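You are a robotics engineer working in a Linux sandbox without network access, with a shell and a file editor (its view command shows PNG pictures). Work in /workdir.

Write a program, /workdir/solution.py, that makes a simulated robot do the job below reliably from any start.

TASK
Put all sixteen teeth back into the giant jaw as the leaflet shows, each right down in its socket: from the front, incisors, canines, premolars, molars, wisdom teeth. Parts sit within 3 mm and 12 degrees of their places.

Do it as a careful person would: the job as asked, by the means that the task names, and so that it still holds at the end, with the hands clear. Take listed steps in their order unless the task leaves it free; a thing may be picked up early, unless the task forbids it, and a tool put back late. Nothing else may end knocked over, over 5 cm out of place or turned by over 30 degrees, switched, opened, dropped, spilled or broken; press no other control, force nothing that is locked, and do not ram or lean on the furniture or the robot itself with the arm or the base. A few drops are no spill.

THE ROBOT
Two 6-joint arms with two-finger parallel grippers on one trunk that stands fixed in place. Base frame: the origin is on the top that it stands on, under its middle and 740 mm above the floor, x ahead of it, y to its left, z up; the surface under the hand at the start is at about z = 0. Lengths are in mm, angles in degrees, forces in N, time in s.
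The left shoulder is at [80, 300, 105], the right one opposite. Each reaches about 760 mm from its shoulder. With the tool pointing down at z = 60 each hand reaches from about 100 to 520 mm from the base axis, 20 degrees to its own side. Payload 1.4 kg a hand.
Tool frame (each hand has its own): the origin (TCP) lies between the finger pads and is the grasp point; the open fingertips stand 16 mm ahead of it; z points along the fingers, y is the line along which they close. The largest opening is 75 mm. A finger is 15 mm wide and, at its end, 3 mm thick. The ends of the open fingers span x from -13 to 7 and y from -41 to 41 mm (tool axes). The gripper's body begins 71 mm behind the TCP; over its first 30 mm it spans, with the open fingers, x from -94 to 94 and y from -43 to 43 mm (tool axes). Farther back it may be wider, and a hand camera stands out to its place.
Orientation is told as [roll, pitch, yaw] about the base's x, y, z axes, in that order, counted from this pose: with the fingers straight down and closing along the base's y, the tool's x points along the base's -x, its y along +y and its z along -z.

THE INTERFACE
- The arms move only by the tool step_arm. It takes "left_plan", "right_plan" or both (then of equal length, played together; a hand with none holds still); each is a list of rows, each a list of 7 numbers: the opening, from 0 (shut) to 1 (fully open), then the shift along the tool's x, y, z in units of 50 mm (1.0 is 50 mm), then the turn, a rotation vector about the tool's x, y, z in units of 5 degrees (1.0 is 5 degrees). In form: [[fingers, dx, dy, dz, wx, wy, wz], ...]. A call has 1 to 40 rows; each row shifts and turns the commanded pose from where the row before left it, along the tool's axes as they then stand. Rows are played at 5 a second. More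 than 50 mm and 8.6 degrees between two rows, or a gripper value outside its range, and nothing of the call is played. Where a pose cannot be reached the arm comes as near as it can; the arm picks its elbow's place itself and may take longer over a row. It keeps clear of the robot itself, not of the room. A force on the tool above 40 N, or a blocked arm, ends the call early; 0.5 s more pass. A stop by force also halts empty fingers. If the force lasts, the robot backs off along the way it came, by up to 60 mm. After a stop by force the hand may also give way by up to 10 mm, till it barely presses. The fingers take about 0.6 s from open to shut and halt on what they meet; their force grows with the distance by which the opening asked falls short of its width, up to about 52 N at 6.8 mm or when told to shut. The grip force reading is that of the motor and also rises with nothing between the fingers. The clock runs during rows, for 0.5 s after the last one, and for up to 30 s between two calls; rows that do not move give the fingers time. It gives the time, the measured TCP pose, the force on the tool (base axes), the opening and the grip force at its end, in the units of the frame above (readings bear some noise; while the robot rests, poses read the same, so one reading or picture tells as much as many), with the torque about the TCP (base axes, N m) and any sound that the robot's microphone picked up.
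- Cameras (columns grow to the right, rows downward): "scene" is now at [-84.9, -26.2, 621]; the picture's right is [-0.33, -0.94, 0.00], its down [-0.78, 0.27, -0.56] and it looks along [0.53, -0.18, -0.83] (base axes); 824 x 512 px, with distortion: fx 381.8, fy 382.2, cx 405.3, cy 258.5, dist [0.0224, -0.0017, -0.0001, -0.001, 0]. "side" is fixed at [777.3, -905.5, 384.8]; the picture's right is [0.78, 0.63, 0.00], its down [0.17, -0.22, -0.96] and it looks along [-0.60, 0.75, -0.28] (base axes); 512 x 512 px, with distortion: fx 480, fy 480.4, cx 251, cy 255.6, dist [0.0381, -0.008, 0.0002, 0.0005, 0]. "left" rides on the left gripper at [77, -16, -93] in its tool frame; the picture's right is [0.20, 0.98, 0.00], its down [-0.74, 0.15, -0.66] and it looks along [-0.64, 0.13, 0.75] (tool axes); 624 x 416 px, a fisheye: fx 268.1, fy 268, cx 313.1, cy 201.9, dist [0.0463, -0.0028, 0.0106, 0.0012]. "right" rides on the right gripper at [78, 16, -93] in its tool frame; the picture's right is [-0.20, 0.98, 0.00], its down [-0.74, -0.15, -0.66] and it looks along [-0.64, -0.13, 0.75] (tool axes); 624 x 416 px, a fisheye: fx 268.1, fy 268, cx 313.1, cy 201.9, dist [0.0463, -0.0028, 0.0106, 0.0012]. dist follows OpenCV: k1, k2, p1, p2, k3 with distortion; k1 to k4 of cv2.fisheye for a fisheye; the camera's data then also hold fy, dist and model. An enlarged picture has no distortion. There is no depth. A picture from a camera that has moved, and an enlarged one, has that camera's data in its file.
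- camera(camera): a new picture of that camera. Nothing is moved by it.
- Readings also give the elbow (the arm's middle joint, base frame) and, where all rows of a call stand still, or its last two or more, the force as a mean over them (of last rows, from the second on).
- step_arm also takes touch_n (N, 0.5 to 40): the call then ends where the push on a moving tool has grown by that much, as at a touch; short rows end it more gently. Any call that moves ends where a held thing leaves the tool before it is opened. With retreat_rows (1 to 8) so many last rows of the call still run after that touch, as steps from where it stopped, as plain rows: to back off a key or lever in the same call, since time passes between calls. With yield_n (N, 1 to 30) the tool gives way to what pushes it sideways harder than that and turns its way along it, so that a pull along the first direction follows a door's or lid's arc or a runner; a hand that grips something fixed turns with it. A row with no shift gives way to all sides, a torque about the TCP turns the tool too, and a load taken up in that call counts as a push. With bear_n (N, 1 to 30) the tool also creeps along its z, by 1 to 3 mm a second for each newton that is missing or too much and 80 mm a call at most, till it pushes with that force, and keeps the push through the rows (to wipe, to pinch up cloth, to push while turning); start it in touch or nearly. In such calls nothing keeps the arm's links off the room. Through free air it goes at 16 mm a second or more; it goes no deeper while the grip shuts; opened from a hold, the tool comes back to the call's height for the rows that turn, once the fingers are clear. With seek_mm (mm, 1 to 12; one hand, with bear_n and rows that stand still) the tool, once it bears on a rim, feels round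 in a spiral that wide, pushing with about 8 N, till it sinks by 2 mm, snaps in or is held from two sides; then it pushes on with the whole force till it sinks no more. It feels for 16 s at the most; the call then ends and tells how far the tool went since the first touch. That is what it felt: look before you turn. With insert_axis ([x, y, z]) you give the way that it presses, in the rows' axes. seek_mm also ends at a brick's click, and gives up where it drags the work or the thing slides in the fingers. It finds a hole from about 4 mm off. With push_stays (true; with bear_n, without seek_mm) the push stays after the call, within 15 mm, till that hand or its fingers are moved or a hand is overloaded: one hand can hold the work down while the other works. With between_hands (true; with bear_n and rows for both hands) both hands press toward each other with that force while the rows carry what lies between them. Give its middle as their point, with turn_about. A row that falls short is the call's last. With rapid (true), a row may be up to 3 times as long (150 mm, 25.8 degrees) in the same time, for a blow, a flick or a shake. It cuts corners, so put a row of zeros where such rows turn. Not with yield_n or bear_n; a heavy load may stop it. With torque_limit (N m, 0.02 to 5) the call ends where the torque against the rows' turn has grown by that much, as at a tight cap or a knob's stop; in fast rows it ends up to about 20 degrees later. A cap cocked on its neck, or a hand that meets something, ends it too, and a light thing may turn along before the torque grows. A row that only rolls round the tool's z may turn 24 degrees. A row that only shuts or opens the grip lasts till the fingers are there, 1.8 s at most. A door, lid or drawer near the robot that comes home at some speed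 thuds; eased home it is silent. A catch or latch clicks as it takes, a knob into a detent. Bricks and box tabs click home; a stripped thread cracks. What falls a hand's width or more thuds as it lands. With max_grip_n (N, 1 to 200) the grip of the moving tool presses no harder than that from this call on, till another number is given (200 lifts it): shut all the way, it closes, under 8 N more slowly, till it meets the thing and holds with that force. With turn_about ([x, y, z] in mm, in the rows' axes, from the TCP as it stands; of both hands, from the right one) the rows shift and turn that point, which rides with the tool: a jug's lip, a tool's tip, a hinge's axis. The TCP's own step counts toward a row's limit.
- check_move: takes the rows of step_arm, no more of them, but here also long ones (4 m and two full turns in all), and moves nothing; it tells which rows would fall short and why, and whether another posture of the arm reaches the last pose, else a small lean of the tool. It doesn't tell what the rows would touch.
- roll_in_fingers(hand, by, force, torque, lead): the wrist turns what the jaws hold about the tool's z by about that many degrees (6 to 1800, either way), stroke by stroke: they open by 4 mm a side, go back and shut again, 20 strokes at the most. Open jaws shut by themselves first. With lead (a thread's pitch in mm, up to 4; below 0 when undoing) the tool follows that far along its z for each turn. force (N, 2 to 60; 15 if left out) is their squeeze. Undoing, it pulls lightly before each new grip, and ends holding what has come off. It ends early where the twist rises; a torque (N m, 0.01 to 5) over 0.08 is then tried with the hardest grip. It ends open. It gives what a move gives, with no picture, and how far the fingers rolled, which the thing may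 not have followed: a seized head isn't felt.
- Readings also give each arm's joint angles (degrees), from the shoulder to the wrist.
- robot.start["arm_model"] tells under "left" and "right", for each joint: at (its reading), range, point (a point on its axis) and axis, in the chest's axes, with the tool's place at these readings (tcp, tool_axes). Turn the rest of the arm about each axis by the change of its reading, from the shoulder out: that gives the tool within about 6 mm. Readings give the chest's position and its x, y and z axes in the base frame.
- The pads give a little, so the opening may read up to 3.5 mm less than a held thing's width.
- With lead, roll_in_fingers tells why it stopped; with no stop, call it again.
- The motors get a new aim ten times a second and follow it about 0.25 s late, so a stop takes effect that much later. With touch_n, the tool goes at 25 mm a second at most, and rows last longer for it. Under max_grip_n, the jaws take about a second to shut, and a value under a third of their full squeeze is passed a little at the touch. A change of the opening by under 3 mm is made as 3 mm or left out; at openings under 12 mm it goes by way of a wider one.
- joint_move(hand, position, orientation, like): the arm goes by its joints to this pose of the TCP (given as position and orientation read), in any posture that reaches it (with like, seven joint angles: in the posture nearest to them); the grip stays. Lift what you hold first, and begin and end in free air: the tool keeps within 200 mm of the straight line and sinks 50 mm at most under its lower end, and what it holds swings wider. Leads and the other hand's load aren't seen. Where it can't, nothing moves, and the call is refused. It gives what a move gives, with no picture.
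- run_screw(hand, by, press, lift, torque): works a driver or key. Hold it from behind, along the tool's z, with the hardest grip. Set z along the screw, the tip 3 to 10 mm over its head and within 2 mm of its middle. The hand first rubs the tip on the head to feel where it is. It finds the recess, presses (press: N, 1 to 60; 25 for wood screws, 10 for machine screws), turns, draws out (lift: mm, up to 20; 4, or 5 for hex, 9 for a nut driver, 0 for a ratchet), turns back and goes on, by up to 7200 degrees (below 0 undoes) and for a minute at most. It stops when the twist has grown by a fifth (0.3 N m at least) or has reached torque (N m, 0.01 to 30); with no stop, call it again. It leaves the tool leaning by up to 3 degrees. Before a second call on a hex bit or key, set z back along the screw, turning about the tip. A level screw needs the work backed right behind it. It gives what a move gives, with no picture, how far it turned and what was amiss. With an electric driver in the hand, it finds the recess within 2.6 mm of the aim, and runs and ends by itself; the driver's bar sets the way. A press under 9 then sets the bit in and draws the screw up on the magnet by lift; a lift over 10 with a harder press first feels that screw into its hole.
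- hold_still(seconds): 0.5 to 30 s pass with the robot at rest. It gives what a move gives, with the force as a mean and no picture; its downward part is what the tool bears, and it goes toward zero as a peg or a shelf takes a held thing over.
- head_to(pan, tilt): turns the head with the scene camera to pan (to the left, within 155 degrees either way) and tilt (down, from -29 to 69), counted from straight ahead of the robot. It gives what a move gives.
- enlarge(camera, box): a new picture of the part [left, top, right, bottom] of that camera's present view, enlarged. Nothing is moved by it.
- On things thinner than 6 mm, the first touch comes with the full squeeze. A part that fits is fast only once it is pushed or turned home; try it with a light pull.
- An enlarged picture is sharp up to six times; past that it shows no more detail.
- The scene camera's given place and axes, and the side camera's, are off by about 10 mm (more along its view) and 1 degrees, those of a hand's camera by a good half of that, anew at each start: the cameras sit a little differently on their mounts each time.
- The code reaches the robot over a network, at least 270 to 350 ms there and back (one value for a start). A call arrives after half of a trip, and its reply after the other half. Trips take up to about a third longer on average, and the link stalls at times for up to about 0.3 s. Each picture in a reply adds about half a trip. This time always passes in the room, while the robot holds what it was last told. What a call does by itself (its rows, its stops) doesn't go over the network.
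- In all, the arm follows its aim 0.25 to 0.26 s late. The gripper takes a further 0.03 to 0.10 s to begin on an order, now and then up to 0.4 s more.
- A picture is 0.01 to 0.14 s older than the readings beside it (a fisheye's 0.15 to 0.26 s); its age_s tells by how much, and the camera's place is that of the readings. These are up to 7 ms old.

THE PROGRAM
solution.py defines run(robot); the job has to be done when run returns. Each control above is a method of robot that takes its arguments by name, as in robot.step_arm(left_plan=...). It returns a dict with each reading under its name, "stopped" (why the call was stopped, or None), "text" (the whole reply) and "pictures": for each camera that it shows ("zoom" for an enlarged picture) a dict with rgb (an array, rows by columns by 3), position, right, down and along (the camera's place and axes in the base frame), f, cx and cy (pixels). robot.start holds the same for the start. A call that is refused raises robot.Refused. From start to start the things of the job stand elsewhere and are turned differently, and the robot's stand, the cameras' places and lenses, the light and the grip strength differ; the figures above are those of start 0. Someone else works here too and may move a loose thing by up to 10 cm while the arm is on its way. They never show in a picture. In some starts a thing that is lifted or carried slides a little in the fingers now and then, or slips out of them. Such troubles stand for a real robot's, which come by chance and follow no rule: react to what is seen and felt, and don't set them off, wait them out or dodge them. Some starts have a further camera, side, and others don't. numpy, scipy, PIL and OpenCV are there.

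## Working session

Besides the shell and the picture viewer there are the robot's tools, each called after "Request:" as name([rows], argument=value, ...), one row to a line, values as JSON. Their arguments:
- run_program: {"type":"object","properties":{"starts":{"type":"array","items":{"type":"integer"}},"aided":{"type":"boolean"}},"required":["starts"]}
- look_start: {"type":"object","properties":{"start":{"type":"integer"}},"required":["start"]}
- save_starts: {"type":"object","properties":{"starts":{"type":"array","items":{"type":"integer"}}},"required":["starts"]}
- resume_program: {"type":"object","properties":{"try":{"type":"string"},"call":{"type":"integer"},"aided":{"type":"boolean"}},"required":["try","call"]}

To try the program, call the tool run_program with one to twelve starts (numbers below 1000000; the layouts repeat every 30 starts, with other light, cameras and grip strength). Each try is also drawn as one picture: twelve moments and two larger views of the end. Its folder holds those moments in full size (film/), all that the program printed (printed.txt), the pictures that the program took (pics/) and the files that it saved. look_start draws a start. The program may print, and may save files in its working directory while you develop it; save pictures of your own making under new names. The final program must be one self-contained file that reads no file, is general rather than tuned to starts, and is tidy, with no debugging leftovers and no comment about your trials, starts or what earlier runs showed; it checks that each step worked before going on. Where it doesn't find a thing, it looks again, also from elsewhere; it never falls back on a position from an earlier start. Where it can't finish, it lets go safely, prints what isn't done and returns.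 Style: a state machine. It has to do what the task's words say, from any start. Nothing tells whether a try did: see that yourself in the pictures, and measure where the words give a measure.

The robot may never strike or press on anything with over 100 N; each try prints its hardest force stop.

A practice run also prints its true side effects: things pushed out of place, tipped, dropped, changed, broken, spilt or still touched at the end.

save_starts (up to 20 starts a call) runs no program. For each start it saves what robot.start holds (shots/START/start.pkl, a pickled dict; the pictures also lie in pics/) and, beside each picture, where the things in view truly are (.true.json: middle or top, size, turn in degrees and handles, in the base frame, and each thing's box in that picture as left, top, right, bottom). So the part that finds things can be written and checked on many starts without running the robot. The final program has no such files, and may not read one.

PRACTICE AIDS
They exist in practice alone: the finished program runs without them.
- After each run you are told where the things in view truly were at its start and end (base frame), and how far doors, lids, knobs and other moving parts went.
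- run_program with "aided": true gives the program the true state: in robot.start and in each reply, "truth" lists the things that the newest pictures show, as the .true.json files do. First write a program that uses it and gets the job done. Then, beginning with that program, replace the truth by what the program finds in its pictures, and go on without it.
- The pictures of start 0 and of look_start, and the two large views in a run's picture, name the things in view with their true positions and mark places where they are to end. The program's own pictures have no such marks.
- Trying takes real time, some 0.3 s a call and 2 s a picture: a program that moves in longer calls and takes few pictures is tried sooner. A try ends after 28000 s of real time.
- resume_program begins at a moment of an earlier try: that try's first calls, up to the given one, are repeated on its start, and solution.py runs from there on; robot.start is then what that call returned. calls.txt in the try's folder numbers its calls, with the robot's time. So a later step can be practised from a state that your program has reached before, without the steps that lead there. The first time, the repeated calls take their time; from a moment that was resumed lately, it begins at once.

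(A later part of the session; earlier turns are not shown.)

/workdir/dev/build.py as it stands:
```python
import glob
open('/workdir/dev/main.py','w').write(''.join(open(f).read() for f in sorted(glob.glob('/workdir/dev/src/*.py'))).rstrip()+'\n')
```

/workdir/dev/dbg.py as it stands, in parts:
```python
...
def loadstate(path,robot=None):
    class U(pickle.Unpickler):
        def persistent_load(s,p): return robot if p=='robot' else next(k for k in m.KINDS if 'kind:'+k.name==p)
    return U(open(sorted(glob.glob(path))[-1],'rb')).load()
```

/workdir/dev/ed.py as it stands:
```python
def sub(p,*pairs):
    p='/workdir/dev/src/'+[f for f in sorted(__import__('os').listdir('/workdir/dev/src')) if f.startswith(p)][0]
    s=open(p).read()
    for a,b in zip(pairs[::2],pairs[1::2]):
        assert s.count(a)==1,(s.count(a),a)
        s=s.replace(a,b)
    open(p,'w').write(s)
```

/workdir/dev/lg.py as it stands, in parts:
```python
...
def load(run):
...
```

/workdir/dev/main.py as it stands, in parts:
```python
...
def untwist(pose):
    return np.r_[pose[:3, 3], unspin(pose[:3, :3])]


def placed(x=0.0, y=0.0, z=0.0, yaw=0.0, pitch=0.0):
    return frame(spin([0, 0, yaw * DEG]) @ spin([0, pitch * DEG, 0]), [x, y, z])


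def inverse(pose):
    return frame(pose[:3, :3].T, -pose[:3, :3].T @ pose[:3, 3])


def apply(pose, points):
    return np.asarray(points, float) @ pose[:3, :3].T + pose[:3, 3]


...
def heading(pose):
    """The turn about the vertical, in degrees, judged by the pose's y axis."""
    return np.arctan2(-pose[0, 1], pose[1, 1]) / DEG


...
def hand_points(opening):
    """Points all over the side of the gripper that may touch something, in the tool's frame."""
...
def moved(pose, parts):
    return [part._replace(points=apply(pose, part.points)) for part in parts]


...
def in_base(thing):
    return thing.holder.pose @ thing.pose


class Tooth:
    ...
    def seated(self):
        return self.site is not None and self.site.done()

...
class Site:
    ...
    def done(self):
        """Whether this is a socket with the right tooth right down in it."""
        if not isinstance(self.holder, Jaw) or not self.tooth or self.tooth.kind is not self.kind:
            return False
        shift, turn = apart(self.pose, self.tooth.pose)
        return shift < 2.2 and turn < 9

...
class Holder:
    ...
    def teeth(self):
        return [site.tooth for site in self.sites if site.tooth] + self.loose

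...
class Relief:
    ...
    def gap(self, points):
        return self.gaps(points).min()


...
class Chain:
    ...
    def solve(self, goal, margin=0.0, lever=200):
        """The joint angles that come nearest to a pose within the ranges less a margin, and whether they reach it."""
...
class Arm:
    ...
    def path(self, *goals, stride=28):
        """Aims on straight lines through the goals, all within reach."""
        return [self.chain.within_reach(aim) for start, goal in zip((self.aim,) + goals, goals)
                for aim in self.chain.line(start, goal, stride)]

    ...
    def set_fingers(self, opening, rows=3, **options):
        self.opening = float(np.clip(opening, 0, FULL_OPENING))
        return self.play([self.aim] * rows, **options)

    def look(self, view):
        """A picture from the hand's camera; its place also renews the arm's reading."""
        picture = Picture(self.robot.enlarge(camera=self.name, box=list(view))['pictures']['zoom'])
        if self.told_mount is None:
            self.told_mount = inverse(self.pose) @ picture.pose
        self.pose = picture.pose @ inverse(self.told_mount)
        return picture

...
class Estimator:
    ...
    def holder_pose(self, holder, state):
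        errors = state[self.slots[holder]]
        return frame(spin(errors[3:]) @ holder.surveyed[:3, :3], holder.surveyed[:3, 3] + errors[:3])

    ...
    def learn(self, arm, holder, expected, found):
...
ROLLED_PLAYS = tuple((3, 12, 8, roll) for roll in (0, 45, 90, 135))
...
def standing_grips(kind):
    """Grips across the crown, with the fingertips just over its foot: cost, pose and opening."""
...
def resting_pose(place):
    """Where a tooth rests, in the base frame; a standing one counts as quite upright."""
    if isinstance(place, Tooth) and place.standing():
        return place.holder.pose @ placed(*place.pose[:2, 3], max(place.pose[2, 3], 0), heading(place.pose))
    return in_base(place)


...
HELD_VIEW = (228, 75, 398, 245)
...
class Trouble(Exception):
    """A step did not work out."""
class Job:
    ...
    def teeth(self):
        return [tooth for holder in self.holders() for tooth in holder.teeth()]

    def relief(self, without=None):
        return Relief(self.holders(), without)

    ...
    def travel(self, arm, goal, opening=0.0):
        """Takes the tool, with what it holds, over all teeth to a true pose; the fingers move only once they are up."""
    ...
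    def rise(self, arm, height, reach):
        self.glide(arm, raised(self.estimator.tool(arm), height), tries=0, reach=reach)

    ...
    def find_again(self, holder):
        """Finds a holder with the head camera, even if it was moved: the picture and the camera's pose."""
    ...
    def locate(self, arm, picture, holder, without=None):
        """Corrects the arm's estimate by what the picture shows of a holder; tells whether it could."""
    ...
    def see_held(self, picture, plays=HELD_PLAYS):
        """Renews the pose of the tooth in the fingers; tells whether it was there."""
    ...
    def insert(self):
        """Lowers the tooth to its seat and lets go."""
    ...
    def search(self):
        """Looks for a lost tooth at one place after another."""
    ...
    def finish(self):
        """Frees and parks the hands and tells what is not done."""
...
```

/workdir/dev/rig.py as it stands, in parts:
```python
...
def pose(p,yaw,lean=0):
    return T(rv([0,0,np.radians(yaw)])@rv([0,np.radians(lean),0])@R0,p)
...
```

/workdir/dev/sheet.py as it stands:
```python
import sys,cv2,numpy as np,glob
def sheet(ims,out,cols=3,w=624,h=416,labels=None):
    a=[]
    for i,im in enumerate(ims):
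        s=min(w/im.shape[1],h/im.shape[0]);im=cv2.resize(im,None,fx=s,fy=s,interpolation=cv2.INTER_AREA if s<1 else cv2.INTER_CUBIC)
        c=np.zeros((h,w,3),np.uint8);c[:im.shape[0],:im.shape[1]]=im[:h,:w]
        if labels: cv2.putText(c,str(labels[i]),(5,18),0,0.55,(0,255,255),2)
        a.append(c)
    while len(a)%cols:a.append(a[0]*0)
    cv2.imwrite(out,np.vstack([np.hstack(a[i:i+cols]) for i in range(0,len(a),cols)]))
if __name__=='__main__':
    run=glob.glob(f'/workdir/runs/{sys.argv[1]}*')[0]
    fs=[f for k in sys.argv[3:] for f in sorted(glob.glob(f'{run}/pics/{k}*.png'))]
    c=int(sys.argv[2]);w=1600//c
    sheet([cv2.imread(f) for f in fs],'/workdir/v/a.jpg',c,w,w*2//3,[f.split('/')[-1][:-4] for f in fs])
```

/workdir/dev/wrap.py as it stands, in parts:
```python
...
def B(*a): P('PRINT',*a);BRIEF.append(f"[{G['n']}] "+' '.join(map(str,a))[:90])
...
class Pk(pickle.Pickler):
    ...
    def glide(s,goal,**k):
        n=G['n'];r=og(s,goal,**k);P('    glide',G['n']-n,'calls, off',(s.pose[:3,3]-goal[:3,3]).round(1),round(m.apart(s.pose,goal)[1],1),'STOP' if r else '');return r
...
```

```bash
cd /workdir/runs; for r in 022_start4 022_start5; do echo == $r; n=$(grep -n PUSHED $r/log.txt | cut -d: -f1); tail -n +$n $r/log.txt | grep -E "locate|check ->|PRINT|fit_holder|STOP" | cut -c1-150 | head -34; done
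```

```text
== 022_start4
[ 105  202.6] PRINT PUSHED 2 75
[ 111  212.1]    locate: sup 0.98 n 456 d [ 0.26  0.38 -0.49 -0.13  0.13  0.17] sd [1.5 1.4 1.4 0.4 0.4 0.4] -> [0.1 0.1 0.4 0.2 0.2 0.1] 0.2s
[ 115  217.2]    locate: sup 0.96 n 476 d [-0.2  -0.17 -0.38 -0.01  0.03  0.  ] sd [0.6 0.5 0.6 0.2 0.2 0.2] -> [0.1 0.1 0.3 0.2 0.2 0.1] 0.2s
[ 125  235.2]    locate: sup 0.16 n 359 d [ 1.41  0.31 -1.98 -0.06  0.03  0.15] sd [1.4 1.5 1.2 0.4 0.4 0.3] -> [0.2 0.2 0.5 0.3 0.3 0.1] 0.2s
[ 125  235.2]    locate: sup 0.79 n 322 d [-0.85 27.65 -0.17  0.33  0.22  6.18] sd [5.7 6.  5.6 1.5 1.5 1.5] -> [0.1 0.1 0.6 0.3 0.1 0. ] 0.2s
[ 132  246.0]    locate: sup 0.78 n 378 d [ 0.23  7.54 -0.47 -0.26  0.19  1.5 ] sd [0.8 0.8 0.8 0.3 0.2 0.2] -> [0.1 0.1 0.2 0.1 0.1 0. ] 0.2s
[ 132  246.0]    locate: sup 0.78 n 377 d [ 0.11  8.26 -0.3  -0.19  0.23  1.7 ] sd [5.2 5.6 5.4 1.5 1.5 1.5] -> [0.1 0.1 0.2 0.1 0.1 0. ] 0.2s
[ 143  262.6]    locate: sup 0.75 n 353 d [-1.3   6.53 -0.29 -0.08  0.08  1.49] sd [0.7 0.8 0.7 0.2 0.2 0.2] -> [0.1 0.1 0.2 0.1 0.1 0. ] 0.2s
[ 143  262.6]    locate: sup 0.77 n 354 d [-1.42  7.28 -0.21 -0.12  0.16  1.67] sd [5.2 5.5 5.4 1.5 1.5 1.5] -> [0.1 0.1 0.2 0.1 0.1 0. ] 0.2s
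[ 143  262.6] check -> choose 0.5s seat [-0.06  0.51  0.95  0.52 -0.05 -0.29] TRUE incis [231.0, -171.0, 48.0] yaw -60.0 tilt 0 foot 21.0
[ 146  275.5]    locate: sup 0.95 n 570 d [ 0.16 -0.   -1.19 -0.    0.14 -0.08] sd [1.5 1.5 1.5 0.4 0.5 0.4] -> [0.1 0.2 0.2 0.1 0.2 0.1] 0.3s
[ 150  281.0]    locate: sup 0.95 n 560 d [ 0.06 -0.31  0.09 -0.07  0.05  0.06] sd [0.6 0.6 0.6 0.2 0.2 0.2] -> [0.1 0.1 0.1 0.1 0.1 0.1] 0.0s
[ 160  298.5]    locate: sup 0.19 n 376 d [-1.38 -0.34  7.45 -0.61  1.07 -0.28] sd [2.1 2.  2.7 0.4 0.4 0.4] -> [0.1 0.3 0.4 0.2 0.2 0.1] 0.2s
[ 160  298.5]    locate: sup 0.75 n 345 d [-3.06 26.47  7.62 -1.12 -0.24  6.15] sd [5.9 6.1 6.1 1.6 1.6 1.6] -> [0.  0.1 0.3 0.2 0.1 0. ] 0.2s
[ 166  307.6]    locate: sup 0.79 n 335 d [ 0.91  5.64  0.9  -0.24  0.05  1.72] sd [0.9 1.  0.9 0.2 0.2 0.2] -> [0.1 0.1 0.2 0.1 0.1 0. ] 0.2s
[ 166  307.6]    locate: sup 0.79 n 335 d [ 0.86  6.31  1.13 -0.21  0.02  1.92] sd [5.4 5.6 5.5 1.5 1.5 1.5] -> [0.1 0.1 0.2 0.1 0.1 0. ] 0.2s
[ 168  310.1]    locate: sup 0.76 n 332 d [ 0.44  1.49  0.31 -0.08  0.    0.28] sd [0.3 0.4 0.4 0.1 0.1 0.1] -> [0.1 0.1 0.1 0.1 0.1 0. ] 0.0s
[ 168  310.1]    locate: sup 0.77 n 333 d [ 0.41  2.32  0.56 -0.1   0.03  0.49] sd [5.3 5.5 5.4 1.5 1.5 1.5] -> [0.1 0.1 0.2 0.1 0.1 0. ] 0.2s
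[ 179  326.6]    locate: sup 0.76 n 338 d [-1.32  5.92  1.15 -0.38 -0.11  1.52] sd [0.9 0.9 0.9 0.2 0.2 0.2] -> [0.1 0.1 0.2 0.1 0.1 0. ] 0.2s
[ 179  326.6]    locate: sup 0.77 n 338 d [-1.34  6.51  1.3  -0.4  -0.16  1.7 ] sd [5.4 5.6 5.5 1.5 1.5 1.5] -> [0.1 0.1 0.2 0.1 0.1 0. ] 0.2s
[ 179  326.6] check -> choose 0.5s seat [-0.31 -0.62  0.09 -0.01  0.46  0.58] TRUE incis [221.0, -133.0, 48.0] yaw -92.0 tilt 0 foot 21.0
[ 182  339.3]    locate: sup 0.96 n 516 d [ 0.2   0.75 -0.47  0.09  0.03 -0.17] sd [1.2 1.3 1.2 0.4 0.4 0.3] -> [0.1 0.2 0.2 0.1 0.2 0.1] 0.2s
[ 188  347.2]    locate: sup 0.96 n 503 d [-0.71 -1.14 -0.14 -0.04  0.01 -0.2 ] sd [0.7 0.7 0.7 0.2 0.2 0.2] -> [0.1 0.1 0.2 0.1 0.1 0.1] 0.2s
[ 199  366.0]    locate: sup 0.15 n 377 d [ 1.06 -0.59 -1.04  0.02  0.06  0.51] sd [1.3 1.4 1.2 0.4 0.4 0.3] -> [0.3 0.3 0.6 0.3 0.3 0.1] 0.2s
[ 199  366.0]    locate: sup 0.90 n 312 d [-1.1  26.84  1.29  1.05  0.09  6.01] sd [5.7 5.9 5.5 1.5 1.5 1.5] -> [0.2 0.2 0.7 0.4 0.1 0.1] 0.2s
[ 206  376.4]    locate: sup 0.84 n 332 d [ 0.31  7.23 -1.31 -0.69  0.19  1.41] sd [0.8 0.8 0.9 0.3 0.2 0.2] -> [0.1 0.1 0.2 0.1 0.1 0.1] 0.2s
[ 206  376.4]    locate: sup 0.88 n 331 d [ 0.05  8.01 -1.13 -0.81  0.43  1.65] sd [5.3 5.5 5.4 1.5 1.5 1.5] -> [0.1 0.1 0.2 0.1 0.1 0.1] 0.2s
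[ 215  390.9]    locate: sup 0.81 n 303 d [-0.44  6.69 -0.24 -0.18  0.02  1.39] sd [0.8 0.8 0.8 0.2 0.2 0.2] -> [0.1 0.1 0.2 0.1 0.2 0.1] 0.2s
[ 215  390.9]    locate: sup 0.88 n 300 d [-0.71  7.82 -0.32 -0.17  0.55  1.89] sd [5.3 5.5 5.4 1.5 1.5 1.5] -> [0.1 0.1 0.2 0.1 0.2 0.1] 0.2s
[ 215  390.9] check -> choose 0.5s seat [-0.07  0.12  0.62  0.33 -0.76  0.7 ] TRUE canin [245.0, -186.0, 51.0] yaw -37.0 tilt 0 foot 21.0
[ 218  399.1]    locate: sup 0.80 n 457 d [ 2.44  1.27  1.22  0.4   0.43 -0.52] sd [1.6 1.5 1.4 0.4 0.4 0.4] -> [0.1 0.2 0.2 0.1 0.2 0.1] 0.2s
[ 223  406.5]    locate: sup 0.74 n 464 d [ 1.2  -0.96 -0.36  0.01 -0.01 -0.21] sd [0.7 0.7 0.7 0.2 0.2 0.2] -> [0.1 0.2 0.2 0.1 0.1 0.1] 0.0s
[ 233  423.0]    locate: sup 0.17 n 306 d [ 1.1  -2.11  1.09 -0.23 -0.05  0.26] sd [1.3 1.3 1.2 0.3 0.3 0.3] -> [0.2 0.2 0.5 0.2 0.3 0.2] 0.2s
[ 233  423.0]    locate: sup 0.84 n 421 d [-0.5  25.11 -0.06  0.05  0.29  5.76] sd [5.7 5.9 5.5 1.5 1.5 1.5] -> [0.1 0.  0.1 0.1 0.1 0. ] 0.2s
== 022_start5
[ 254  468.3] PRINT PUSHED 7 75
[ 257  481.1]    locate: sup 0.90 n 507 d [-0.1  -0.32 -0.    0.09  0.02 -0.03] sd [1.3 1.2 1.2 0.3 0.3 0.3] -> [0.1 0.2 0.2 0.1 0.1 0.1] 0.2s
[ 261  486.1]    locate: sup 0.87 n 458 d [-0.    0.05  0.16  0.05 -0.01 -0.02] sd [0.6 0.5 0.6 0.2 0.2 0.2] -> [0.1 0.2 0.2 0.1 0.1 0.1] 0.0s
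[ 271  502.9]    locate: sup 0.17 n 286 d [ 0.   -4.13  1.84 -0.54  0.04  0.37] sd [1.2 1.2 1.1 0.3 0.3 0.3] -> [0.2 0.2 0.6 0.3 0.3 0.2] 0.2s
[ 271  502.9]    locate: sup 0.87 n 309 d [  0.29 -30.73  -1.3    0.08  -0.26  -3.69] sd [5.9 5.8 5.5 1.5 1.5 1.5] -> [0.2 0.1 0.6 0.4 0.2 0.1] 0.2s
[ 279  515.5]    locate: sup 0.83 n 295 d [-0.14 -9.03 -0.33  0.21  0.18 -1.09] sd [0.9 0.8 0.9 0.3 0.2 0.2] -> [0.2 0.1 0.4 0.2 0.1 0.1] 0.2s
[ 279  515.5]    locate: sup 0.88 n 294 d [-0.34 -9.77 -0.91  0.86  0.56 -1.32] sd [5.4 5.4 5.3 1.5 1.5 1.5] -> [0.2 0.1 0.4 0.3 0.2 0.1] 0.2s
[ 289  530.1]    locate: sup 0.88 n 336 d [ 0.02 -7.25 -0.07 -0.12 -0.18 -0.77] sd [0.7 0.7 0.8 0.3 0.2 0.2] -> [0.2 0.1 0.3 0.2 0.1 0.1] 0.2s
[ 289  530.1]    locate: sup 0.88 n 334 d [ 0.03 -7.98 -0.58  0.24 -0.1  -0.89] sd [5.4 5.3 5.3 1.5 1.5 1.5] -> [0.2 0.1 0.4 0.3 0.1 0.1] 0.2s
[ 289  530.1] check -> choose 0.5s seat [ 0.24  0.11  0.84 -0.34  0.03  0.26] TRUE premo [262.0, -129.0, 46.0] yaw -156.0 tilt 0 foot 21.0
[ 292  538.4]    locate: sup 0.88 n 590 d [ 3.1  -0.3  -0.15  0.03 -0.04  0.32] sd [1.2 1.1 1.1 0.3 0.3 0.3] -> [0.1 0.1 0.2 0.1 0.2 0.1] 0.3s
[ 298  546.5]    locate: sup 0.89 n 580 d [ 0.21  0.3  -0.28  0.01 -0.01  0.13] sd [0.6 0.7 0.7 0.2 0.2 0.2] -> [0.1 0.1 0.1 0.1 0.1 0.1] 0.2s
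[ 309  564.9]    locate: sup 0.17 n 222 d [ 0.6   0.97  0.08  0.07 -0.03 -0.04] sd [1.2 1.2 1.1 0.3 0.3 0.3] -> [0.3 0.2 0.8 0.3 0.3 0.2] 0.2s
[ 309  564.9]    locate: sup 0.52 n 382 d [ -1.05 -29.73  -1.66  -1.69   0.73  -3.49] sd [5.8 5.6 5.4 1.5 1.5 1.5] -> [0.1 0.1 0.2 0.1 0.3 0.1] 0.2s
[ 313  570.8]    locate: sup 0.25 n 244 d [-7.4  -4.63  1.77 -0.5   0.55  1.85] sd [4.7 4.5 4.6 1.3 1.3 1.3] -> [0.4 0.3 1.3 0.9 0.5 0.2] 0.2s
[ 313  570.8]    locate: sup 0.82 n 365 d [ -0.08 -31.39  -1.17  -0.27   0.09  -4.12] sd [7.1 6.8 7.  2.  2.  2. ] -> [0.1 0.1 0.2 0.2 0.1 0.1] 0.2s
[ 319  579.0]    locate: sup 0.84 n 240 d [-0.44 -4.7   0.35 -0.32  0.08 -0.42] sd [0.8 0.6 0.7 0.2 0.2 0.2] -> [0.2 0.1 0.4 0.2 0.1 0.1] 0.2s
[ 319  579.0]    locate: sup 0.85 n 238 d [-0.47 -5.73 -0.12 -0.78  0.39 -0.65] sd [5.6 5.2 5.4 1.5 1.5 1.5] -> [0.2 0.1 0.9 0.6 0.3 0.1] 0.2s
[ 330  595.8]    locate: sup 0.86 n 265 d [-0.24 -6.96 -1.15 -0.43  0.21 -0.8 ] sd [0.7 0.7 1.  0.5 0.3 0.2] -> [0.2 0.1 0.6 0.4 0.2 0.1] 0.2s
[ 330  595.8]    locate: sup 0.88 n 263 d [ 0.09 -7.87 -1.03 -0.12  0.02 -1.03] sd [5.6 5.3 5.5 1.6 1.5 1.5] -> [0.2 0.1 0.7 0.5 0.2 0.1] 0.2s
[ 330  595.8] check -> choose 0.5s seat [ 0.03 -0.86 -0.08  0.91 -0.09  0.02] TRUE premo [254.0, -246.0, 46.0] yaw -35.0 tilt 0 foot 21.0
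[ 333  606.8]    locate: sup 0.94 n 463 d [-1.44 -1.44 -4.78  0.01  0.48 -0.18] sd [1.7 1.5 1.7 0.5 0.5 0.4] -> [0.1 0.2 0.2 0.1 0.2 0.1] 0.2s
[ 337  612.4]    locate: sup 0.94 n 470 d [ 0.47 -0.14  0.28 -0.09  0.08  0.09] sd [0.6 0.6 0.6 0.2 0.2 0.2] -> [0.1 0.2 0.2 0.1 0.1 0.1] 0.0s
[ 345  626.3]    locate: sup 0.99 n 391 d [ 2.93  0.95  5.93 -0.15 -0.18 -0.15] sd [1.4 1.2 1.7 0.3 0.3 0.3] -> [0.1 0.1 0.3 0.2 0.2 0.1] 0.2s
[ 345  626.3]    locate: sup 0.99 n 392 d [ 2.92  0.97  5.87 -0.23 -0.24 -0.15] sd [5.8 5.4 5.7 1.5 1.5 1.5] -> [0.1 0.1 0.4 0.2 0.2 0.1] 0.2s
[ 348  629.9]    locate: sup 0.97 n 366 d [ 1.39  0.91 -0.03 -0.02 -0.03  0.12] sd [0.4 0.4 0.5 0.2 0.2 0.1] -> [0.1 0.1 0.3 0.2 0.2 0.1] 0.0s
[ 348  629.9]    locate: sup 0.99 n 366 d [ 1.41  1.01  0.22 -0.04 -0.05  0.22] sd [5.6 5.3 5.5 1.5 1.5 1.5] -> [0.1 0.1 0.4 0.2 0.2 0.1] 0.2s
[ 359  646.2]    locate: sup 0.99 n 341 d [ 0.04 -0.73  1.34 -0.04  0.11 -0.06] sd [0.8 0.7 0.8 0.3 0.3 0.2] -> [0.1 0.1 0.3 0.2 0.2 0.1] 0.2s
[ 359  646.2] check -> choose 0.3s seat [-0.56  0.81  0.35 -0.58  0.31 -0.26] TRUE premo [354.0, 28.0, 32.0] yaw -90.0 tilt 0 foot 7.0
[ 362  661.8]    locate: sup 0.92 n 404 d [-0.11 -0.16 -0.14  0.    0.12 -0.03] sd [1.2 1.2 1.2 0.3 0.3 0.3] -> [0.1 0.2 0.2 0.1 0.2 0.1] 0.2s
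[ 368  669.9]    locate: sup 0.88 n 462 d [ 0.07  0.07  0.52  0.14 -0.06 -0.  ] sd [0.7 0.7 0.7 0.2 0.2 0.2] -> [0.1 0.2 0.2 0.1 0.1 0.1] 0.0s
[ 378  687.4]    locate: sup 0.15 n 285 d [0.38 3.03 0.21 0.26 0.08 0.48] sd [1.2 1.1 1.1 0.3 0.3 0.3] -> [0.3 0.2 0.7 0.3 0.3 0.2] 0.2s
[ 378  687.4]    locate: sup 0.90 n 289 d [  0.36 -31.08  -1.14  -0.06  -0.3   -3.66] sd [5.9 5.6 5.5 1.5 1.5 1.5] -> [0.2 0.1 0.7 0.4 0.2 0.1] 0.2s
[ 386  699.8]    locate: sup 0.90 n 320 d [-0.12 -8.01 -0.86  0.47  0.19 -0.98] sd [0.9 0.8 0.9 0.4 0.3 0.2] -> [0.2 0.1 0.4 0.2 0.1 0.1] 0.2s
```

```bash
cd /workdir/runs; for r in 022_start4 022_start5 022_start6 022_start7; do echo == $r; n=$(grep -n "inspect -> " $r/log.txt | head -1 | cut -d: -f1); tail -n +$n $r/log.txt | grep -E " -> [a-z]|look_for|PRINT" | grep -v "sup " | cut -c1-120 | head -14; grep -c "choose -> approach" $r/log.txt; done
```

```text
== 022_start4
[ 641 1108.8] inspect -> choose 2.1s 
[ 641 1108.8] choose -> finish 0.0s 
[ 641 1108.8] PRINT All sixteen teeth sit in the jaw.
17
== 022_start5
[ 681 1212.2] inspect -> choose 2.1s 
[ 681 1212.2] choose -> finish 0.0s 
[ 681 1212.2] PRINT All sixteen teeth sit in the jaw.
19
== 022_start6
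[ 621 1084.3] inspect -> choose 1.9s 
[ 621 1084.3] choose -> finish 0.0s 
[ 621 1084.3] PRINT All sixteen teeth sit in the jaw.
18
== 022_start7
[ 598 1049.4] inspect -> choose 1.9s 
[ 598 1049.4] choose -> finish 0.0s 
[ 598 1049.4] PRINT All sixteen teeth sit in the jaw.
18
```

```bash
cd /workdir/dev; cat > /tmp/t.py <<'EOF'
import pickle,numpy as np,sys,glob
sys.path.insert(0,'/workdir/dev');import main as m
for d in sorted(glob.glob('/workdir/runs/01[6]_*')+glob.glob('/workdir/runs/02[0-2]_*')):
    L=pickle.load(open(d+'/log.pkl','rb'));R={}
    for name,k,r in L:
        if name=='match' and k['who']=='locate':
            c=m.untwist(m.inverse(k['pose'])@r['pose']);R.setdefault(k['n'],[]).append((c@np.linalg.solve(k['cov'],c),r['support'],np.linalg.norm(c[:3])))
    V=list(R.values());two=[v[1] for v in V if len(v)>1]
    print(d[-10:],len(V),'first',[round(v[0][0]) for v in V[:12]],'doubt',len(two),'fail',sum(v[-1][1]<.55 for v in V),'surprise',sorted([round(t[0]) for t in two if t[1]>.55])[::-1][:6])
    del L
EOF
python /tmp/t.py
```

```text
016_start0 99 first [3, 0, 2, 1, 2, 1, 2, 1, 1, 1, 0, 0] doubt 0 fail 0 surprise []
016_start2 98 first [3, 3, 2, 6, 4, 1, 7, 1, 1, 3, 14, 0] doubt 0 fail 0 surprise []
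020_start2 148 first [3, 2, 2, 6, 4, 1, 7, 1, 1, 3, 6, 0] doubt 4 fail 2 surprise [3, 0, 0, 0]
020_start3 157 first [0, 1, 1, 1, 1, 0, 2, 1, 1, 1, 1, 1] doubt 0 fail 0 surprise []
020_start4 143 first [2, 1, 1, 1, 2, 1, 6, 1, 1, 1, 0, 1] doubt 0 fail 0 surprise []
020_start5 216 first [4, 3, 1, 3, 1, 1, 5, 1, 2, 3, 0, 0] doubt 0 fail 0 surprise []
020_start6 153 first [4, 2, 1, 4, 4, 2, 3, 1, 1, 1, 1, 1] doubt 3 fail 0 surprise [1, 1, 0]
020_start7 127 first [3, 3, 1, 4, 4, 1, 3, 1, 1, 2, 5, 1] doubt 1 fail 2 surprise [0]
021_start0 104 first [2, 0, 1, 1, 1, 1, 2, 1, 1, 0, 1, 1] doubt 0 fail 0 surprise []
021_start1 99 first [2, 1, 2, 3, 2, 2, 6, 1, 2, 2, 3, 1] doubt 1 fail 0 surprise [0]
021_start2 97 first [3, 3, 2, 6, 4, 1, 7, 1, 1, 3, 4, 1] doubt 0 fail 0 surprise []
022_start4 98 first [2, 1, 1, 1, 1, 1, 6, 1, 2, 0, 1, 0] doubt 46 fail 1 surprise [43, 42, 39, 37, 35, 34]
022_start5 110 first [4, 3, 1, 3, 1, 1, 5, 1, 2, 2, 1, 0] doubt 34 fail 5 surprise [46, 42, 40, 37, 31, 30]
022_start6 102 first [4, 1, 1, 4, 4, 1, 3, 1, 1, 1, 3, 1] doubt 17 fail 0 surprise [4, 4, 4, 4, 4, 4]
022_start7 104 first [3, 3, 2, 4, 4, 1, 2, 1, 1, 2, 6, 1] doubt 17 fail 0 surprise [24, 23, 23, 22, 19, 3]
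```

```bash
cd /workdir/dev; cat > /tmp/e3.py <<'EOF'
from ed import sub
sub('h', '''        """Corrects the arm's estimate by what the picture shows of a holder; tells whether it could."""
        for doubt in (0, 5):
''', '''        """Corrects the arm's estimate by what the picture shows of a holder; tells whether it could.

        A holder that should show but is not about where it was may have been moved.
        """
        for doubt, least in ((0, 0.7), (5, 0.55)):
''',
'''            if found.seen.sum() < 40 or found.support > 0.7 and change @ np.linalg.solve(covariance, change) < 20:
                break
        if found.support < 0.55 or found.found.sum() < 40:
            return False
        self.estimator.learn(arm, holder, expected, found)
        return True
''', '''            if found.seen.sum() < 55:
                return False
            if found.support > least and change @ np.linalg.solve(covariance, change) < 15:
                self.estimator.learn(arm, holder, expected, found)
                return True
        self.holder_moved = True
        return False
''',
'''        self.rounds = self.troubles = 0
''', '''        self.rounds = self.troubles = 0
        self.holder_moved = False
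''',
'''        if self.lost:
            return self.search
''', '''        if self.holder_moved:
            return self.resurvey
        if self.lost:
            return self.search
''',
'''            located = self.locate(arm, picture, self.hop.site.holder)
''', '''            located = self.locate(arm, picture, self.hop.site.holder)
            if self.holder_moved and self.hop.site not in self.failed_sites:
                raise Trouble(f'the place for the {self.tooth.kind.name} was not recognised')
''',
'''                    self.see_held(self.hop.arm.look(HELD_VIEW), ROLLED_PLAYS)
                    return self.replan
''', '''                    self.see_held(self.hop.arm.look(HELD_VIEW), ROLLED_PLAYS)
                    return self.resurvey if self.holder_moved else self.replan
''',
'''            self.find_again(holder)
        return self.choose
''', '''            self.find_again(holder)
        self.holder_moved = False
        return self.choose if self.held is None else self.replan
''',
'''    and check, and at last inspect and finish. A trouble leads to recover, and from there through
    replan while the tooth is in the fingers, or else through resurvey and search.
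''', '''    and check, and at last inspect and finish. A trouble leads to recover, and from there to resurvey
    if a holder may have moved, to replan while the tooth is in the fingers, or else to search.
''')
EOF
PYTHONPATH=/workdir/dev python /tmp/e3.py; python build.py; grep -n "def recover" -A22 main.py; grep -n "def park" -A10 main.py
```

```text
1694:    def recover(self):
1695-        """Goes on with a tooth that is still in the fingers; otherwise frees the hand."""
1696-        if self.holding():
1697-            self.failed_sites.append(self.hop.site)
1698-            self.failed_poses.append((self.hop.arm, self.seat() @ self.hop.grip))
1699-            if len(self.failed_sites) < MOST_FAILURES:
1700-                self.rise(self.hop.arm, max(ROOT + 20 - self.off_seat()[1], 0), reach=16)
1701-                if self.holding():
1702-                    self.see_held(self.hop.arm.look(HELD_VIEW), ROLLED_PLAYS)
1703-                    return self.resurvey if self.holder_moved else self.replan
1704-            else:
1705-                self.put_down()
1706-        if self.hop:
1707-            if self.held is None:
1708-                self.failed_poses.append((self.hop.arm, resting_pose(self.tooth) @ self.hop.grip))
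1709-            self.let_go()
1710-        return self.choose if self.lost and self.attempts[self.tooth, self.socket] < 2 else self.resurvey
1711-
1712-    def resurvey(self):
1713-        """Sees whether the jaw and the racks are still where they were."""
1714-        for holder in self.holders():
1715-            self.find_again(holder)
1716-        self.holder_moved = False
1293:    def park(self, arm):
1294-        if arm not in self.parked:
1295-            spot = PARKING[arm.name]
1296-            if arm.move(raised(arm.aim, max(spot[2, 3] - arm.pose[2, 3], 0)), spot) or not arm.aim_known:
1297-                arm.jump(spot)
1298-            if apart(arm.pose, spot)[0] < 40:
1299-                self.parked.add(arm)
1300-
1301-    def travel(self, arm, goal, opening=0.0):
1302-        """Takes the tool, with what it holds, over all teeth to a true pose; the fingers move only once they are up."""
1303-        for other in self.arms:
```

```bash
cd /workdir/dev; cat > x_push.py <<'EOF'
import sys; sys.path.insert(0,'/workdir/dev')
import wrap, numpy as np, os
def hook(m):
    seed=int(os.getcwd().split('start')[-1])
    oa=m.Job.approach;done=set()
    plans={0:{2:(0,(335,-296),75)},1:{7:(1,(335,-24),75)},2:{},3:{}}[seed%4]
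    beliefs={0:{6:('rack',-50,40,8)},1:{1:('rack',20,-15,3)},2:{5:('jaw',-40,60,10),10:('rack',-70,-20,-15)},3:{3:('jaw',0,-19,0),8:('rack',0,56,0)}}[seed%4]
    def approach(s):
        n=sum(site.done() for site in s.jaw.sites)
        if n in beliefs and n not in done:
            done.add(n);w,x,y,yaw=beliefs[n];h=s.jaw if w=='jaw' else s.tooth.holder
            h.surveyed=h.surveyed@m.placed(x,y,0,yaw);h.pose=s.estimator.holder_pose(h,s.estimator.state);wrap.B('BELIEF',n,w)
        if n in plans and n not in done:
            done.add(n);i,a,w=plans[n];arm=s.arms[i]
            a=m.apply(s.jaw.pose,[a[0]-300,a[1]+160,0])
            P=lambda p,z:m.placed(p[0],p[1],z+16,0,-10)@m.DOWNWARD
            s.travel(arm,P(a,80),10.0)
            s.glide(arm,P(a,18),tries=1,reach=30,touch_n=14)
            for ww in np.arange(30,w+1,8):arm.set_fingers(ww,rows=4)
            arm.set_fingers(w,rows=4)
            arm.set_fingers(10,rows=4)
            s.rise(arm,70,40)
            wrap.B('PUSHED',n,w)
        return oa(s)
    approach.__name__='approach';m.Job.approach=approach;m.MOST_TROUBLES=16
def run(robot): wrap.run(robot,hook)
EOF
cp x_push.py ../solution.py
```

```text
(no output)
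```

Request:
run_program(starts=[8,9,10,11], aided=true)

```text
start 8: the program ran to its end; ended at 1106 s after 603 calls; force stops 0; side effects: none; picture: runs/023_start8/film.png
truly, at the start (base frame, mm): premolar tooth middle [287.0, 196.0, 32.0], turned -90.0 degrees; incisor tooth middle [287.0, 140.0, 34.0], turned -90.0 degrees; molar tooth middle [287.0, 84.0, 31.0], turned -90.0 degrees; canine tooth middle [287.0, 28.0, 37.0], turned -90.0 degrees; molar tooth middle [353.0, 196.0, 31.0], turned -90.0 degrees; wisdom tooth middle [353.0, 140.0, 30.0], turned -90.0 degrees; incisor tooth middle [353.0, 84.0, 34.0], turned -90.0 degrees; premolar tooth middle [353.0, 28.0, 32.0], turned -90.0 degrees; incisor tooth middle [287.0, -348.0, 34.0], turned -90.0 degrees; molar tooth middle [287.0, -404.0, 31.0], turned -90.0 degrees; premolar tooth middle [287.0, -460.0, 32.0], turned -90.0 degrees; incisor tooth middle [287.0, -516.0, 34.0], turned -90.0 degrees; wisdom tooth middle [353.0, -348.0, 30.0], turned -90.0 degrees; premolar tooth middle [353.0, -404.0, 32.0], turned -90.0 degrees; canine tooth middle [353.0, -460.0, 37.0], turned -90.0 degrees; molar tooth middle [353.0, -516.0, 31.0], turned -90.0 degrees
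truly, at the end (base frame, mm): premolar tooth middle [272.0, -68.0, 46.0], turned -152.0 degrees; incisor tooth middle [222.0, -133.0, 48.0], turned -92.0 degrees; molar tooth middle [299.0, -56.0, 45.0], turned -156.0 degrees; canine tooth middle [235.0, -97.0, 51.0], turned -131.0 degrees; molar tooth middle [353.0, 196.0, 31.0], turned -90.0 degrees; wisdom tooth middle [365.0, -34.0, 44.0], turned -165.0 degrees; incisor tooth middle [224.0, -114.0, 48.0], turned -108.0 degrees; premolar tooth middle [251.0, -81.0, 46.0], turned -145.0 degrees; incisor tooth middle [224.0, -153.0, 48.0], turned -78.0 degrees; molar tooth middle [317.0, -212.0, 45.0], turned -10.0 degrees; premolar tooth middle [265.0, -198.0, 46.0], turned -21.0 degrees; incisor tooth middle [231.0, -172.0, 48.0], turned -59.0 degrees; wisdom tooth middle [385.0, -219.0, 44.0], turned 0.0 degrees; premolar tooth middle [288.0, -205.0, 46.0], turned -15.0 degrees; canine tooth middle [245.0, -187.0, 51.0], turned -36.0 degrees; molar tooth middle [352.0, -217.0, 45.0], turned -5.0 degrees
[112] PUSHED 2 75
[126] Trouble: the place for the incisor was not recognised
[285] BELIEF 6 rack
[288] Trouble: the place of the premolar was not recognised
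[602] Not done: molar
5 notes; real 1360s

start 9: the program ran to its end; ended at 1071 s after 608 calls; force stops 0; side effects: none; picture: runs/023_start9/film.png
truly, at the start (base frame, mm): premolar tooth middle [287.0, 196.0, 32.0], turned -90.0 degrees; incisor tooth middle [287.0, 140.0, 34.0], turned -90.0 degrees; molar tooth middle [287.0, 84.0, 31.0], turned -90.0 degrees; canine tooth middle [287.0, 28.0, 37.0], turned -90.0 degrees; molar tooth middle [353.0, 196.0, 31.0], turned -90.0 degrees; wisdom tooth middle [353.0, 140.0, 30.0], turned -90.0 degrees; incisor tooth middle [353.0, 84.0, 34.0], turned -90.0 degrees; premolar tooth middle [353.0, 28.0, 32.0], turned -90.0 degrees; incisor tooth middle [287.0, -348.0, 34.0], turned -90.0 degrees; molar tooth middle [287.0, -404.0, 31.0], turned -90.0 degrees; premolar tooth middle [287.0, -460.0, 32.0], turned -90.0 degrees; incisor tooth middle [287.0, -516.0, 34.0], turned -90.0 degrees; wisdom tooth middle [353.0, -348.0, 30.0], turned -90.0 degrees; premolar tooth middle [353.0, -404.0, 32.0], turned -90.0 degrees; canine tooth middle [353.0, -460.0, 37.0], turned -90.0 degrees; molar tooth middle [353.0, -516.0, 31.0], turned -90.0 degrees
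truly, at the end (base frame, mm): premolar tooth middle [287.0, -115.0, 46.0], turned -163.0 degrees; incisor tooth middle [223.0, -166.0, 48.0], turned -105.0 degrees; molar tooth middle [316.0, -108.0, 45.0], turned -168.0 degrees; canine tooth middle [244.0, -133.0, 51.0], turned -145.0 degrees; molar tooth middle [351.0, -103.0, 45.0], turned -176.0 degrees; wisdom tooth middle [384.0, -100.0, 44.0], turned -177.0 degrees; incisor tooth middle [230.0, -149.0, 48.0], turned -120.0 degrees; premolar tooth middle [264.0, -122.0, 46.0], turned -159.0 degrees; incisor tooth middle [221.0, -186.0, 48.0], turned -91.0 degrees; molar tooth middle [298.0, -264.0, 45.0], turned -22.0 degrees; premolar tooth middle [250.0, -239.0, 46.0], turned -37.0 degrees; incisor tooth middle [223.0, -205.0, 48.0], turned -71.0 degrees; wisdom tooth middle [363.0, -286.0, 44.0], turned -13.0 degrees; premolar tooth middle [271.0, -251.0, 46.0], turned -29.0 degrees; canine tooth middle [234.0, -223.0, 51.0], turned -51.0 degrees; molar tooth middle [353.0, -516.0, 31.0], turned -90.0 degrees
[55] BELIEF 1 rack
[58] Trouble: the place of the incisor was not recognised
[270] PUSHED 7 75
[285] Trouble: the place for the premolar was not recognised
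[607] Not done: molar
5 notes; real 1288s

start 10: the program ran to its end; ended at 1066 s after 601 calls; force stops 0; side effects: none; picture: runs/023_start10/film.png
truly, at the start (base frame, mm): premolar tooth middle [287.0, 196.0, 32.0], turned -90.0 degrees; incisor tooth middle [287.0, 140.0, 34.0], turned -90.0 degrees; molar tooth middle [287.0, 84.0, 31.0], turned -90.0 degrees; canine tooth middle [287.0, 28.0, 37.0], turned -90.0 degrees; molar tooth middle [353.0, 196.0, 31.0], turned -90.0 degrees; wisdom tooth middle [353.0, 140.0, 30.0], turned -90.0 degrees; incisor tooth middle [353.0, 84.0, 34.0], turned -90.0 degrees; premolar tooth middle [353.0, 28.0, 32.0], turned -90.0 degrees; incisor tooth middle [287.0, -348.0, 34.0], turned -90.0 degrees; molar tooth middle [287.0, -404.0, 31.0], turned -90.0 degrees; premolar tooth middle [287.0, -460.0, 32.0], turned -90.0 degrees; incisor tooth middle [287.0, -516.0, 34.0], turned -90.0 degrees; wisdom tooth middle [353.0, -348.0, 30.0], turned -90.0 degrees; premolar tooth middle [353.0, -404.0, 32.0], turned -90.0 degrees; canine tooth middle [353.0, -460.0, 37.0], turned -90.0 degrees; molar tooth middle [353.0, -516.0, 31.0], turned -90.0 degrees
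truly, at the end (base frame, mm): premolar tooth middle [280.0, -91.0, 46.0], turned -158.0 degrees; incisor tooth middle [222.0, -150.0, 48.0], turned -96.0 degrees; molar tooth middle [308.0, -82.0, 45.0], turned -162.0 degrees; canine tooth middle [240.0, -115.0, 51.0], turned -137.0 degrees; molar tooth middle [343.0, -72.0, 45.0], turned -167.0 degrees; wisdom tooth middle [376.0, -67.0, 44.0], turned -172.0 degrees; incisor tooth middle [228.0, -131.0, 48.0], turned -114.0 degrees; premolar tooth middle [259.0, -102.0, 46.0], turned -152.0 degrees; incisor tooth middle [222.0, -170.0, 48.0], turned -83.0 degrees; molar tooth middle [308.0, -239.0, 45.0], turned -17.0 degrees; premolar tooth middle [258.0, -219.0, 46.0], turned -28.0 degrees; incisor tooth middle [228.0, -188.0, 48.0], turned -67.0 degrees; wisdom tooth middle [375.0, -254.0, 44.0], turned -7.0 degrees; premolar tooth middle [280.0, -229.0, 46.0], turned -22.0 degrees; canine tooth middle [240.0, -205.0, 51.0], turned -43.0 degrees; molar tooth middle [343.0, -248.0, 45.0], turned -11.0 degrees
[186] BELIEF 5 jaw
[202] Trouble: the place for the canine was not recognised
[351] BELIEF 10 rack
[354] Trouble: the place of the molar was not recognised
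[601] All sixteen teeth sit in the jaw.
5 notes; real 1273s

start 11: the program ran to its end; ended at 1270 s after 696 calls; force stops 0; side effects: none; picture: runs/023_start11/film.png
truly, at the start (base frame, mm): premolar tooth middle [287.0, 196.0, 32.0], turned -90.0 degrees; incisor tooth middle [287.0, 140.0, 34.0], turned -90.0 degrees; molar tooth middle [287.0, 84.0, 31.0], turned -90.0 degrees; canine tooth middle [287.0, 28.0, 37.0], turned -90.0 degrees; molar tooth middle [353.0, 196.0, 31.0], turned -90.0 degrees; wisdom tooth middle [353.0, 140.0, 30.0], turned -90.0 degrees; incisor tooth middle [353.0, 84.0, 34.0], turned -90.0 degrees; premolar tooth middle [353.0, 28.0, 32.0], turned -90.0 degrees; incisor tooth middle [287.0, -348.0, 34.0], turned -90.0 degrees; molar tooth middle [287.0, -404.0, 31.0], turned -90.0 degrees; premolar tooth middle [287.0, -460.0, 32.0], turned -90.0 degrees; incisor tooth middle [287.0, -516.0, 34.0], turned -90.0 degrees; wisdom tooth middle [353.0, -348.0, 30.0], turned -90.0 degrees; premolar tooth middle [353.0, -404.0, 32.0], turned -90.0 degrees; canine tooth middle [353.0, -460.0, 37.0], turned -90.0 degrees; molar tooth middle [353.0, -516.0, 31.0], turned -90.0 degrees
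truly, at the end (base frame, mm): premolar tooth middle [280.0, -92.0, 46.0], turned -158.0 degrees; incisor tooth middle [222.0, -150.0, 48.0], turned -98.0 degrees; molar tooth middle [309.0, -82.0, 45.0], turned -163.0 degrees; canine tooth middle [240.0, -115.0, 51.0], turned -138.0 degrees; molar tooth middle [343.0, -73.0, 45.0], turned -167.0 degrees; wisdom tooth middle [375.0, -67.0, 44.0], turned -169.0 degrees; incisor tooth middle [227.0, -131.0, 48.0], turned -114.0 degrees; premolar tooth middle [259.0, -101.0, 46.0], turned -153.0 degrees; incisor tooth middle [222.0, -170.0, 48.0], turned -82.0 degrees; molar tooth middle [309.0, -239.0, 45.0], turned -16.0 degrees; premolar tooth middle [259.0, -219.0, 46.0], turned -28.0 degrees; incisor tooth middle [228.0, -189.0, 48.0], turned -66.0 degrees; wisdom tooth middle [376.0, -254.0, 44.0], turned -7.0 degrees; premolar tooth middle [281.0, -229.0, 46.0], turned -22.0 degrees; canine tooth middle [240.0, -206.0, 51.0], turned -45.0 degrees; molar tooth middle [344.0, -248.0, 45.0], turned -11.0 degrees
[124] BELIEF 3 jaw
[292] BELIEF 8 rack
[295] Trouble: the place of the premolar was not recognised
[626] Trouble: the fingers did not get round the wisdom tooth
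[696] All sixteen teeth sit in the jaw.
5 notes; real 1504s
```

```bash
cd /workdir/dev; cat > /tmp/t.py <<'EOF'
from dbg import *
import glob
for run in ('023_start8','023_start9'):
    f=sorted(glob.glob(f'/workdir/runs/{run}/state/*_inspect.pkl'))[0]
    import inspect as I
    job=loadstate(f) if 'path' in I.signature(loadstate).parameters or len(I.signature(loadstate).parameters)==1 else loadstate(run,f.split('/')[-1][:-4])
    t=[t for t in job.teeth() if not t.seated()][0];rel=job.relief(t)
    print(run,m.in_base(t)[:3,3].round(),'jaw',job.jaw.pose[:3,3].round(),round(m.heading(job.jaw.pose),1))
    print([round(float(rel.gap(m.apply(m.resting_pose(t)@g,m.hand_points(o)))),1) for c,g,o in m.standing_grips(t.kind)])
EOF
PYTHONPATH=/workdir/dev python /tmp/t.py; grep -n "def loadstate" -A8 dbg.py; grep -E "^\[ (61[2-9]|62[0-9]) " ../runs/023_start11/log.txt | cut -c1-200
```

```text
31:def loadstate(path,robot=None):
32-    class U(pickle.Unpickler):
33-        def persistent_load(s,p): return robot if p=='robot' else next(k for k in m.KINDS if 'kind:'+k.name==p)
34-    return U(open(sorted(glob.glob(path))[-1],'rb')).load()
[ 612 1112.6]       play r 3 pos [ 372.1 -252.9   77. ] lag [-0.4 -0.4 19.8] F [-1.7, 1.3, 12.0] w 26.1 21.4 
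[ 612 1112.6]     glide 3 calls, off [-0.4 -0.2  9.9] 0.9 
[ 613 1114.7]       play r 6 pos [ 371.7 -253.1   77.4] lag [-0.5 -0.3  3.4] F [-2.0, -1.0, -0.6] w 26.1 21.7 
[ 614 1116.6]       play r 4 pos [ 371.2 -253.4   74.3] lag [-1.  -0.6  0.3] F [-1.1, -0.1, 0.4] w 36.2 0.1 
[ 615 1118.8]       play r 7 pos [ 372.1 -252.5   94.6] lag [ 0.   0.4 -3.4] F [1.5, 0.7, 0.7] w 36.2 0.0 
[ 615 1118.8]     glide 1 calls, off [ 1.   0.9 -3.7] 0.8 
[ 615 1118.8] insert -> check 0.1s 
[ 616 1118.8]    locate: sup 0.92 n 149 d [ 0.33 -0.43  0.07 -0.03 -0.02  0.05] sd [0.8 0.7 0.9 0.3 0.3 0.2] -> [0.4 0.2 0.7 0.3 0.3 0.2] 0.1s
[ 616 1118.8]    see_resting: sup 0.82 n 47 d [ 0.15 -0.26  0.84  0.   -0.    0.07] sd [0.7 0.7 4.  1.5 1.5 3. ] -> [0.5 0.2 0.5 1.3 1.4 1.5] 0.1s
[ 616 1118.8] check -> choose 0.2s seat [ 0.15 -0.26  0.84  0.   -0.    0.07] TRUE wisdo [376.0, -254.0, 44.0] yaw -7.0 tilt 0 foot 21.0
[ 616 1118.8] choose -> approach 0.6s =========== wisdom tooth [354. 146.  34.] -> Site [380. -62.  46.] slant 0 right turn 180 lean 25
[ 617 1121.5]       play r 2 pos [ 373.  -252.1  104.5] lag [ 0.6  1.  -1.3] F [-1.0, 0.3, -1.1] w 36.2 0.0 
[ 618 1126.2]       play r 19 pos [357.3 131.   82.6] lag [ 1.  -0.1  2.8] F [0.6, 0.8, 0.3] w 43.0 0.0 
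[ 619 1126.2]    locate: sup 0.96 n 457 d [-1.27  0.53  1.11  0.19  0.07  0.06] sd [1.2 1.2 1.1 0.3 0.3 0.3] -> [0.1 0.1 0.2 0.1 0.1 0.1] 0.2s
[ 619 1126.2]    see_resting: sup 0.79 n 66 d [ 0.08  0.   -0.03  0.07  0.11 -0.79] sd [1.  1.  0.5 1.  1.  3. ] -> [0.5 0.2 0.4 0.9 0.9 1.6] 0.1s
[ 620 1128.6]       play r 3 pos [355.4 129.7  67.6] lag [ 0.6 -1.4 -4.5] F [1.0, 0.5, -0.1] w 43.0 0.1 
[ 621 1129.9]       play r 2 pos [355.6 130.8  65.8] lag [ 1.4 -1.2 -3.5] F [0.8, 1.2, 0.4] w 43.0 0.1 
[ 621 1129.9]     glide 2 calls, off [ 0.6 -0.1 -1.2] 0.7 
[ 622 1129.9]    locate: sup 0.95 n 456 d [-0.47  0.22  0.14  0.04 -0.   -0.01] sd [0.5 0.5 0.5 0.2 0.2 0.1] -> [0.1 0.1 0.1 0.1 0.1 0.1] 0.0s
[ 622 1129.9]    see_resting: sup 0.72 n 68 d [ 0.08 -0.05  0.11  0.07  0.25 -0.42] sd [1.  1.  0.5 1.  1.  3. ] -> [0.5 0.2 0.3 0.9 0.9 1.7] 0.1s
[ 623 1132.2]       play r 4 pos [354.2 132.7  57.8] lag [ 1.4  0.3 -1. ] F [0.3, 0.0, 0.2] w 43.0 0.1 
[ 624 1133.5]       play r 2 pos [353.9 131.1  53.8] lag [ 0.8  0.1 -3.1] F [0.3, 2.1, 1.4] w 43.0 0.0 
[ 625 1134.8]       play r 2 pos [354.1 131.   53.8] lag [ 0.5  0.1 -4.1] F [-0.7, 0.7, -0.4] w 43.0 0.1 
[ 626 1136.0]       play r 2 pos [355.3 132.4  60.8] lag [1.3 1.5 2. ] F [1.1, -0.3, 0.7] w 43.0 0.0 
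[ 626 1136.0]     glide 4 calls, off [0.7 1.4 5.7] 0.6 
[ 626 1136.0] PRINT Trouble: the fingers did not get round the wisdom tooth
[ 627 1137.9]       play r 4 pos [355.  131.8  57.6] lag [ 1.   0.9 -1.2] F [0.0, 1.2, 0.4] w 52.0 0.0 
[ 628 1140.8]       play r 10 pos [354.8 131.8  96.2] lag [0.8 1.  2.4] F [-0.5, -0.8, 0.3] w 52.0 0.1 
[ 628 1140.8]     glide 1 calls, off [-0.1  0.1  3.6] 0.2 
[ 628 1140.8] recover -> choose 0.0s 
[ 628 1140.8] choose -> search 0.0s 
[ 629 1148.9]       play r 30 pos [ 170.1 -587.9  149.1] lag [ 0.1  2.1 -0.9] F [0.0, 1.3, -1.0] w 52.0 0.1 Traceback (most recent call last):
  File "/tmp/t.py", line 1, in <module>
    from dbg import *
  File "/workdir/dev/dbg.py", line 1, in <module>
    import cv2, numpy as np, pickle, glob, json
ModuleNotFoundError: No module named 'cv2'
```

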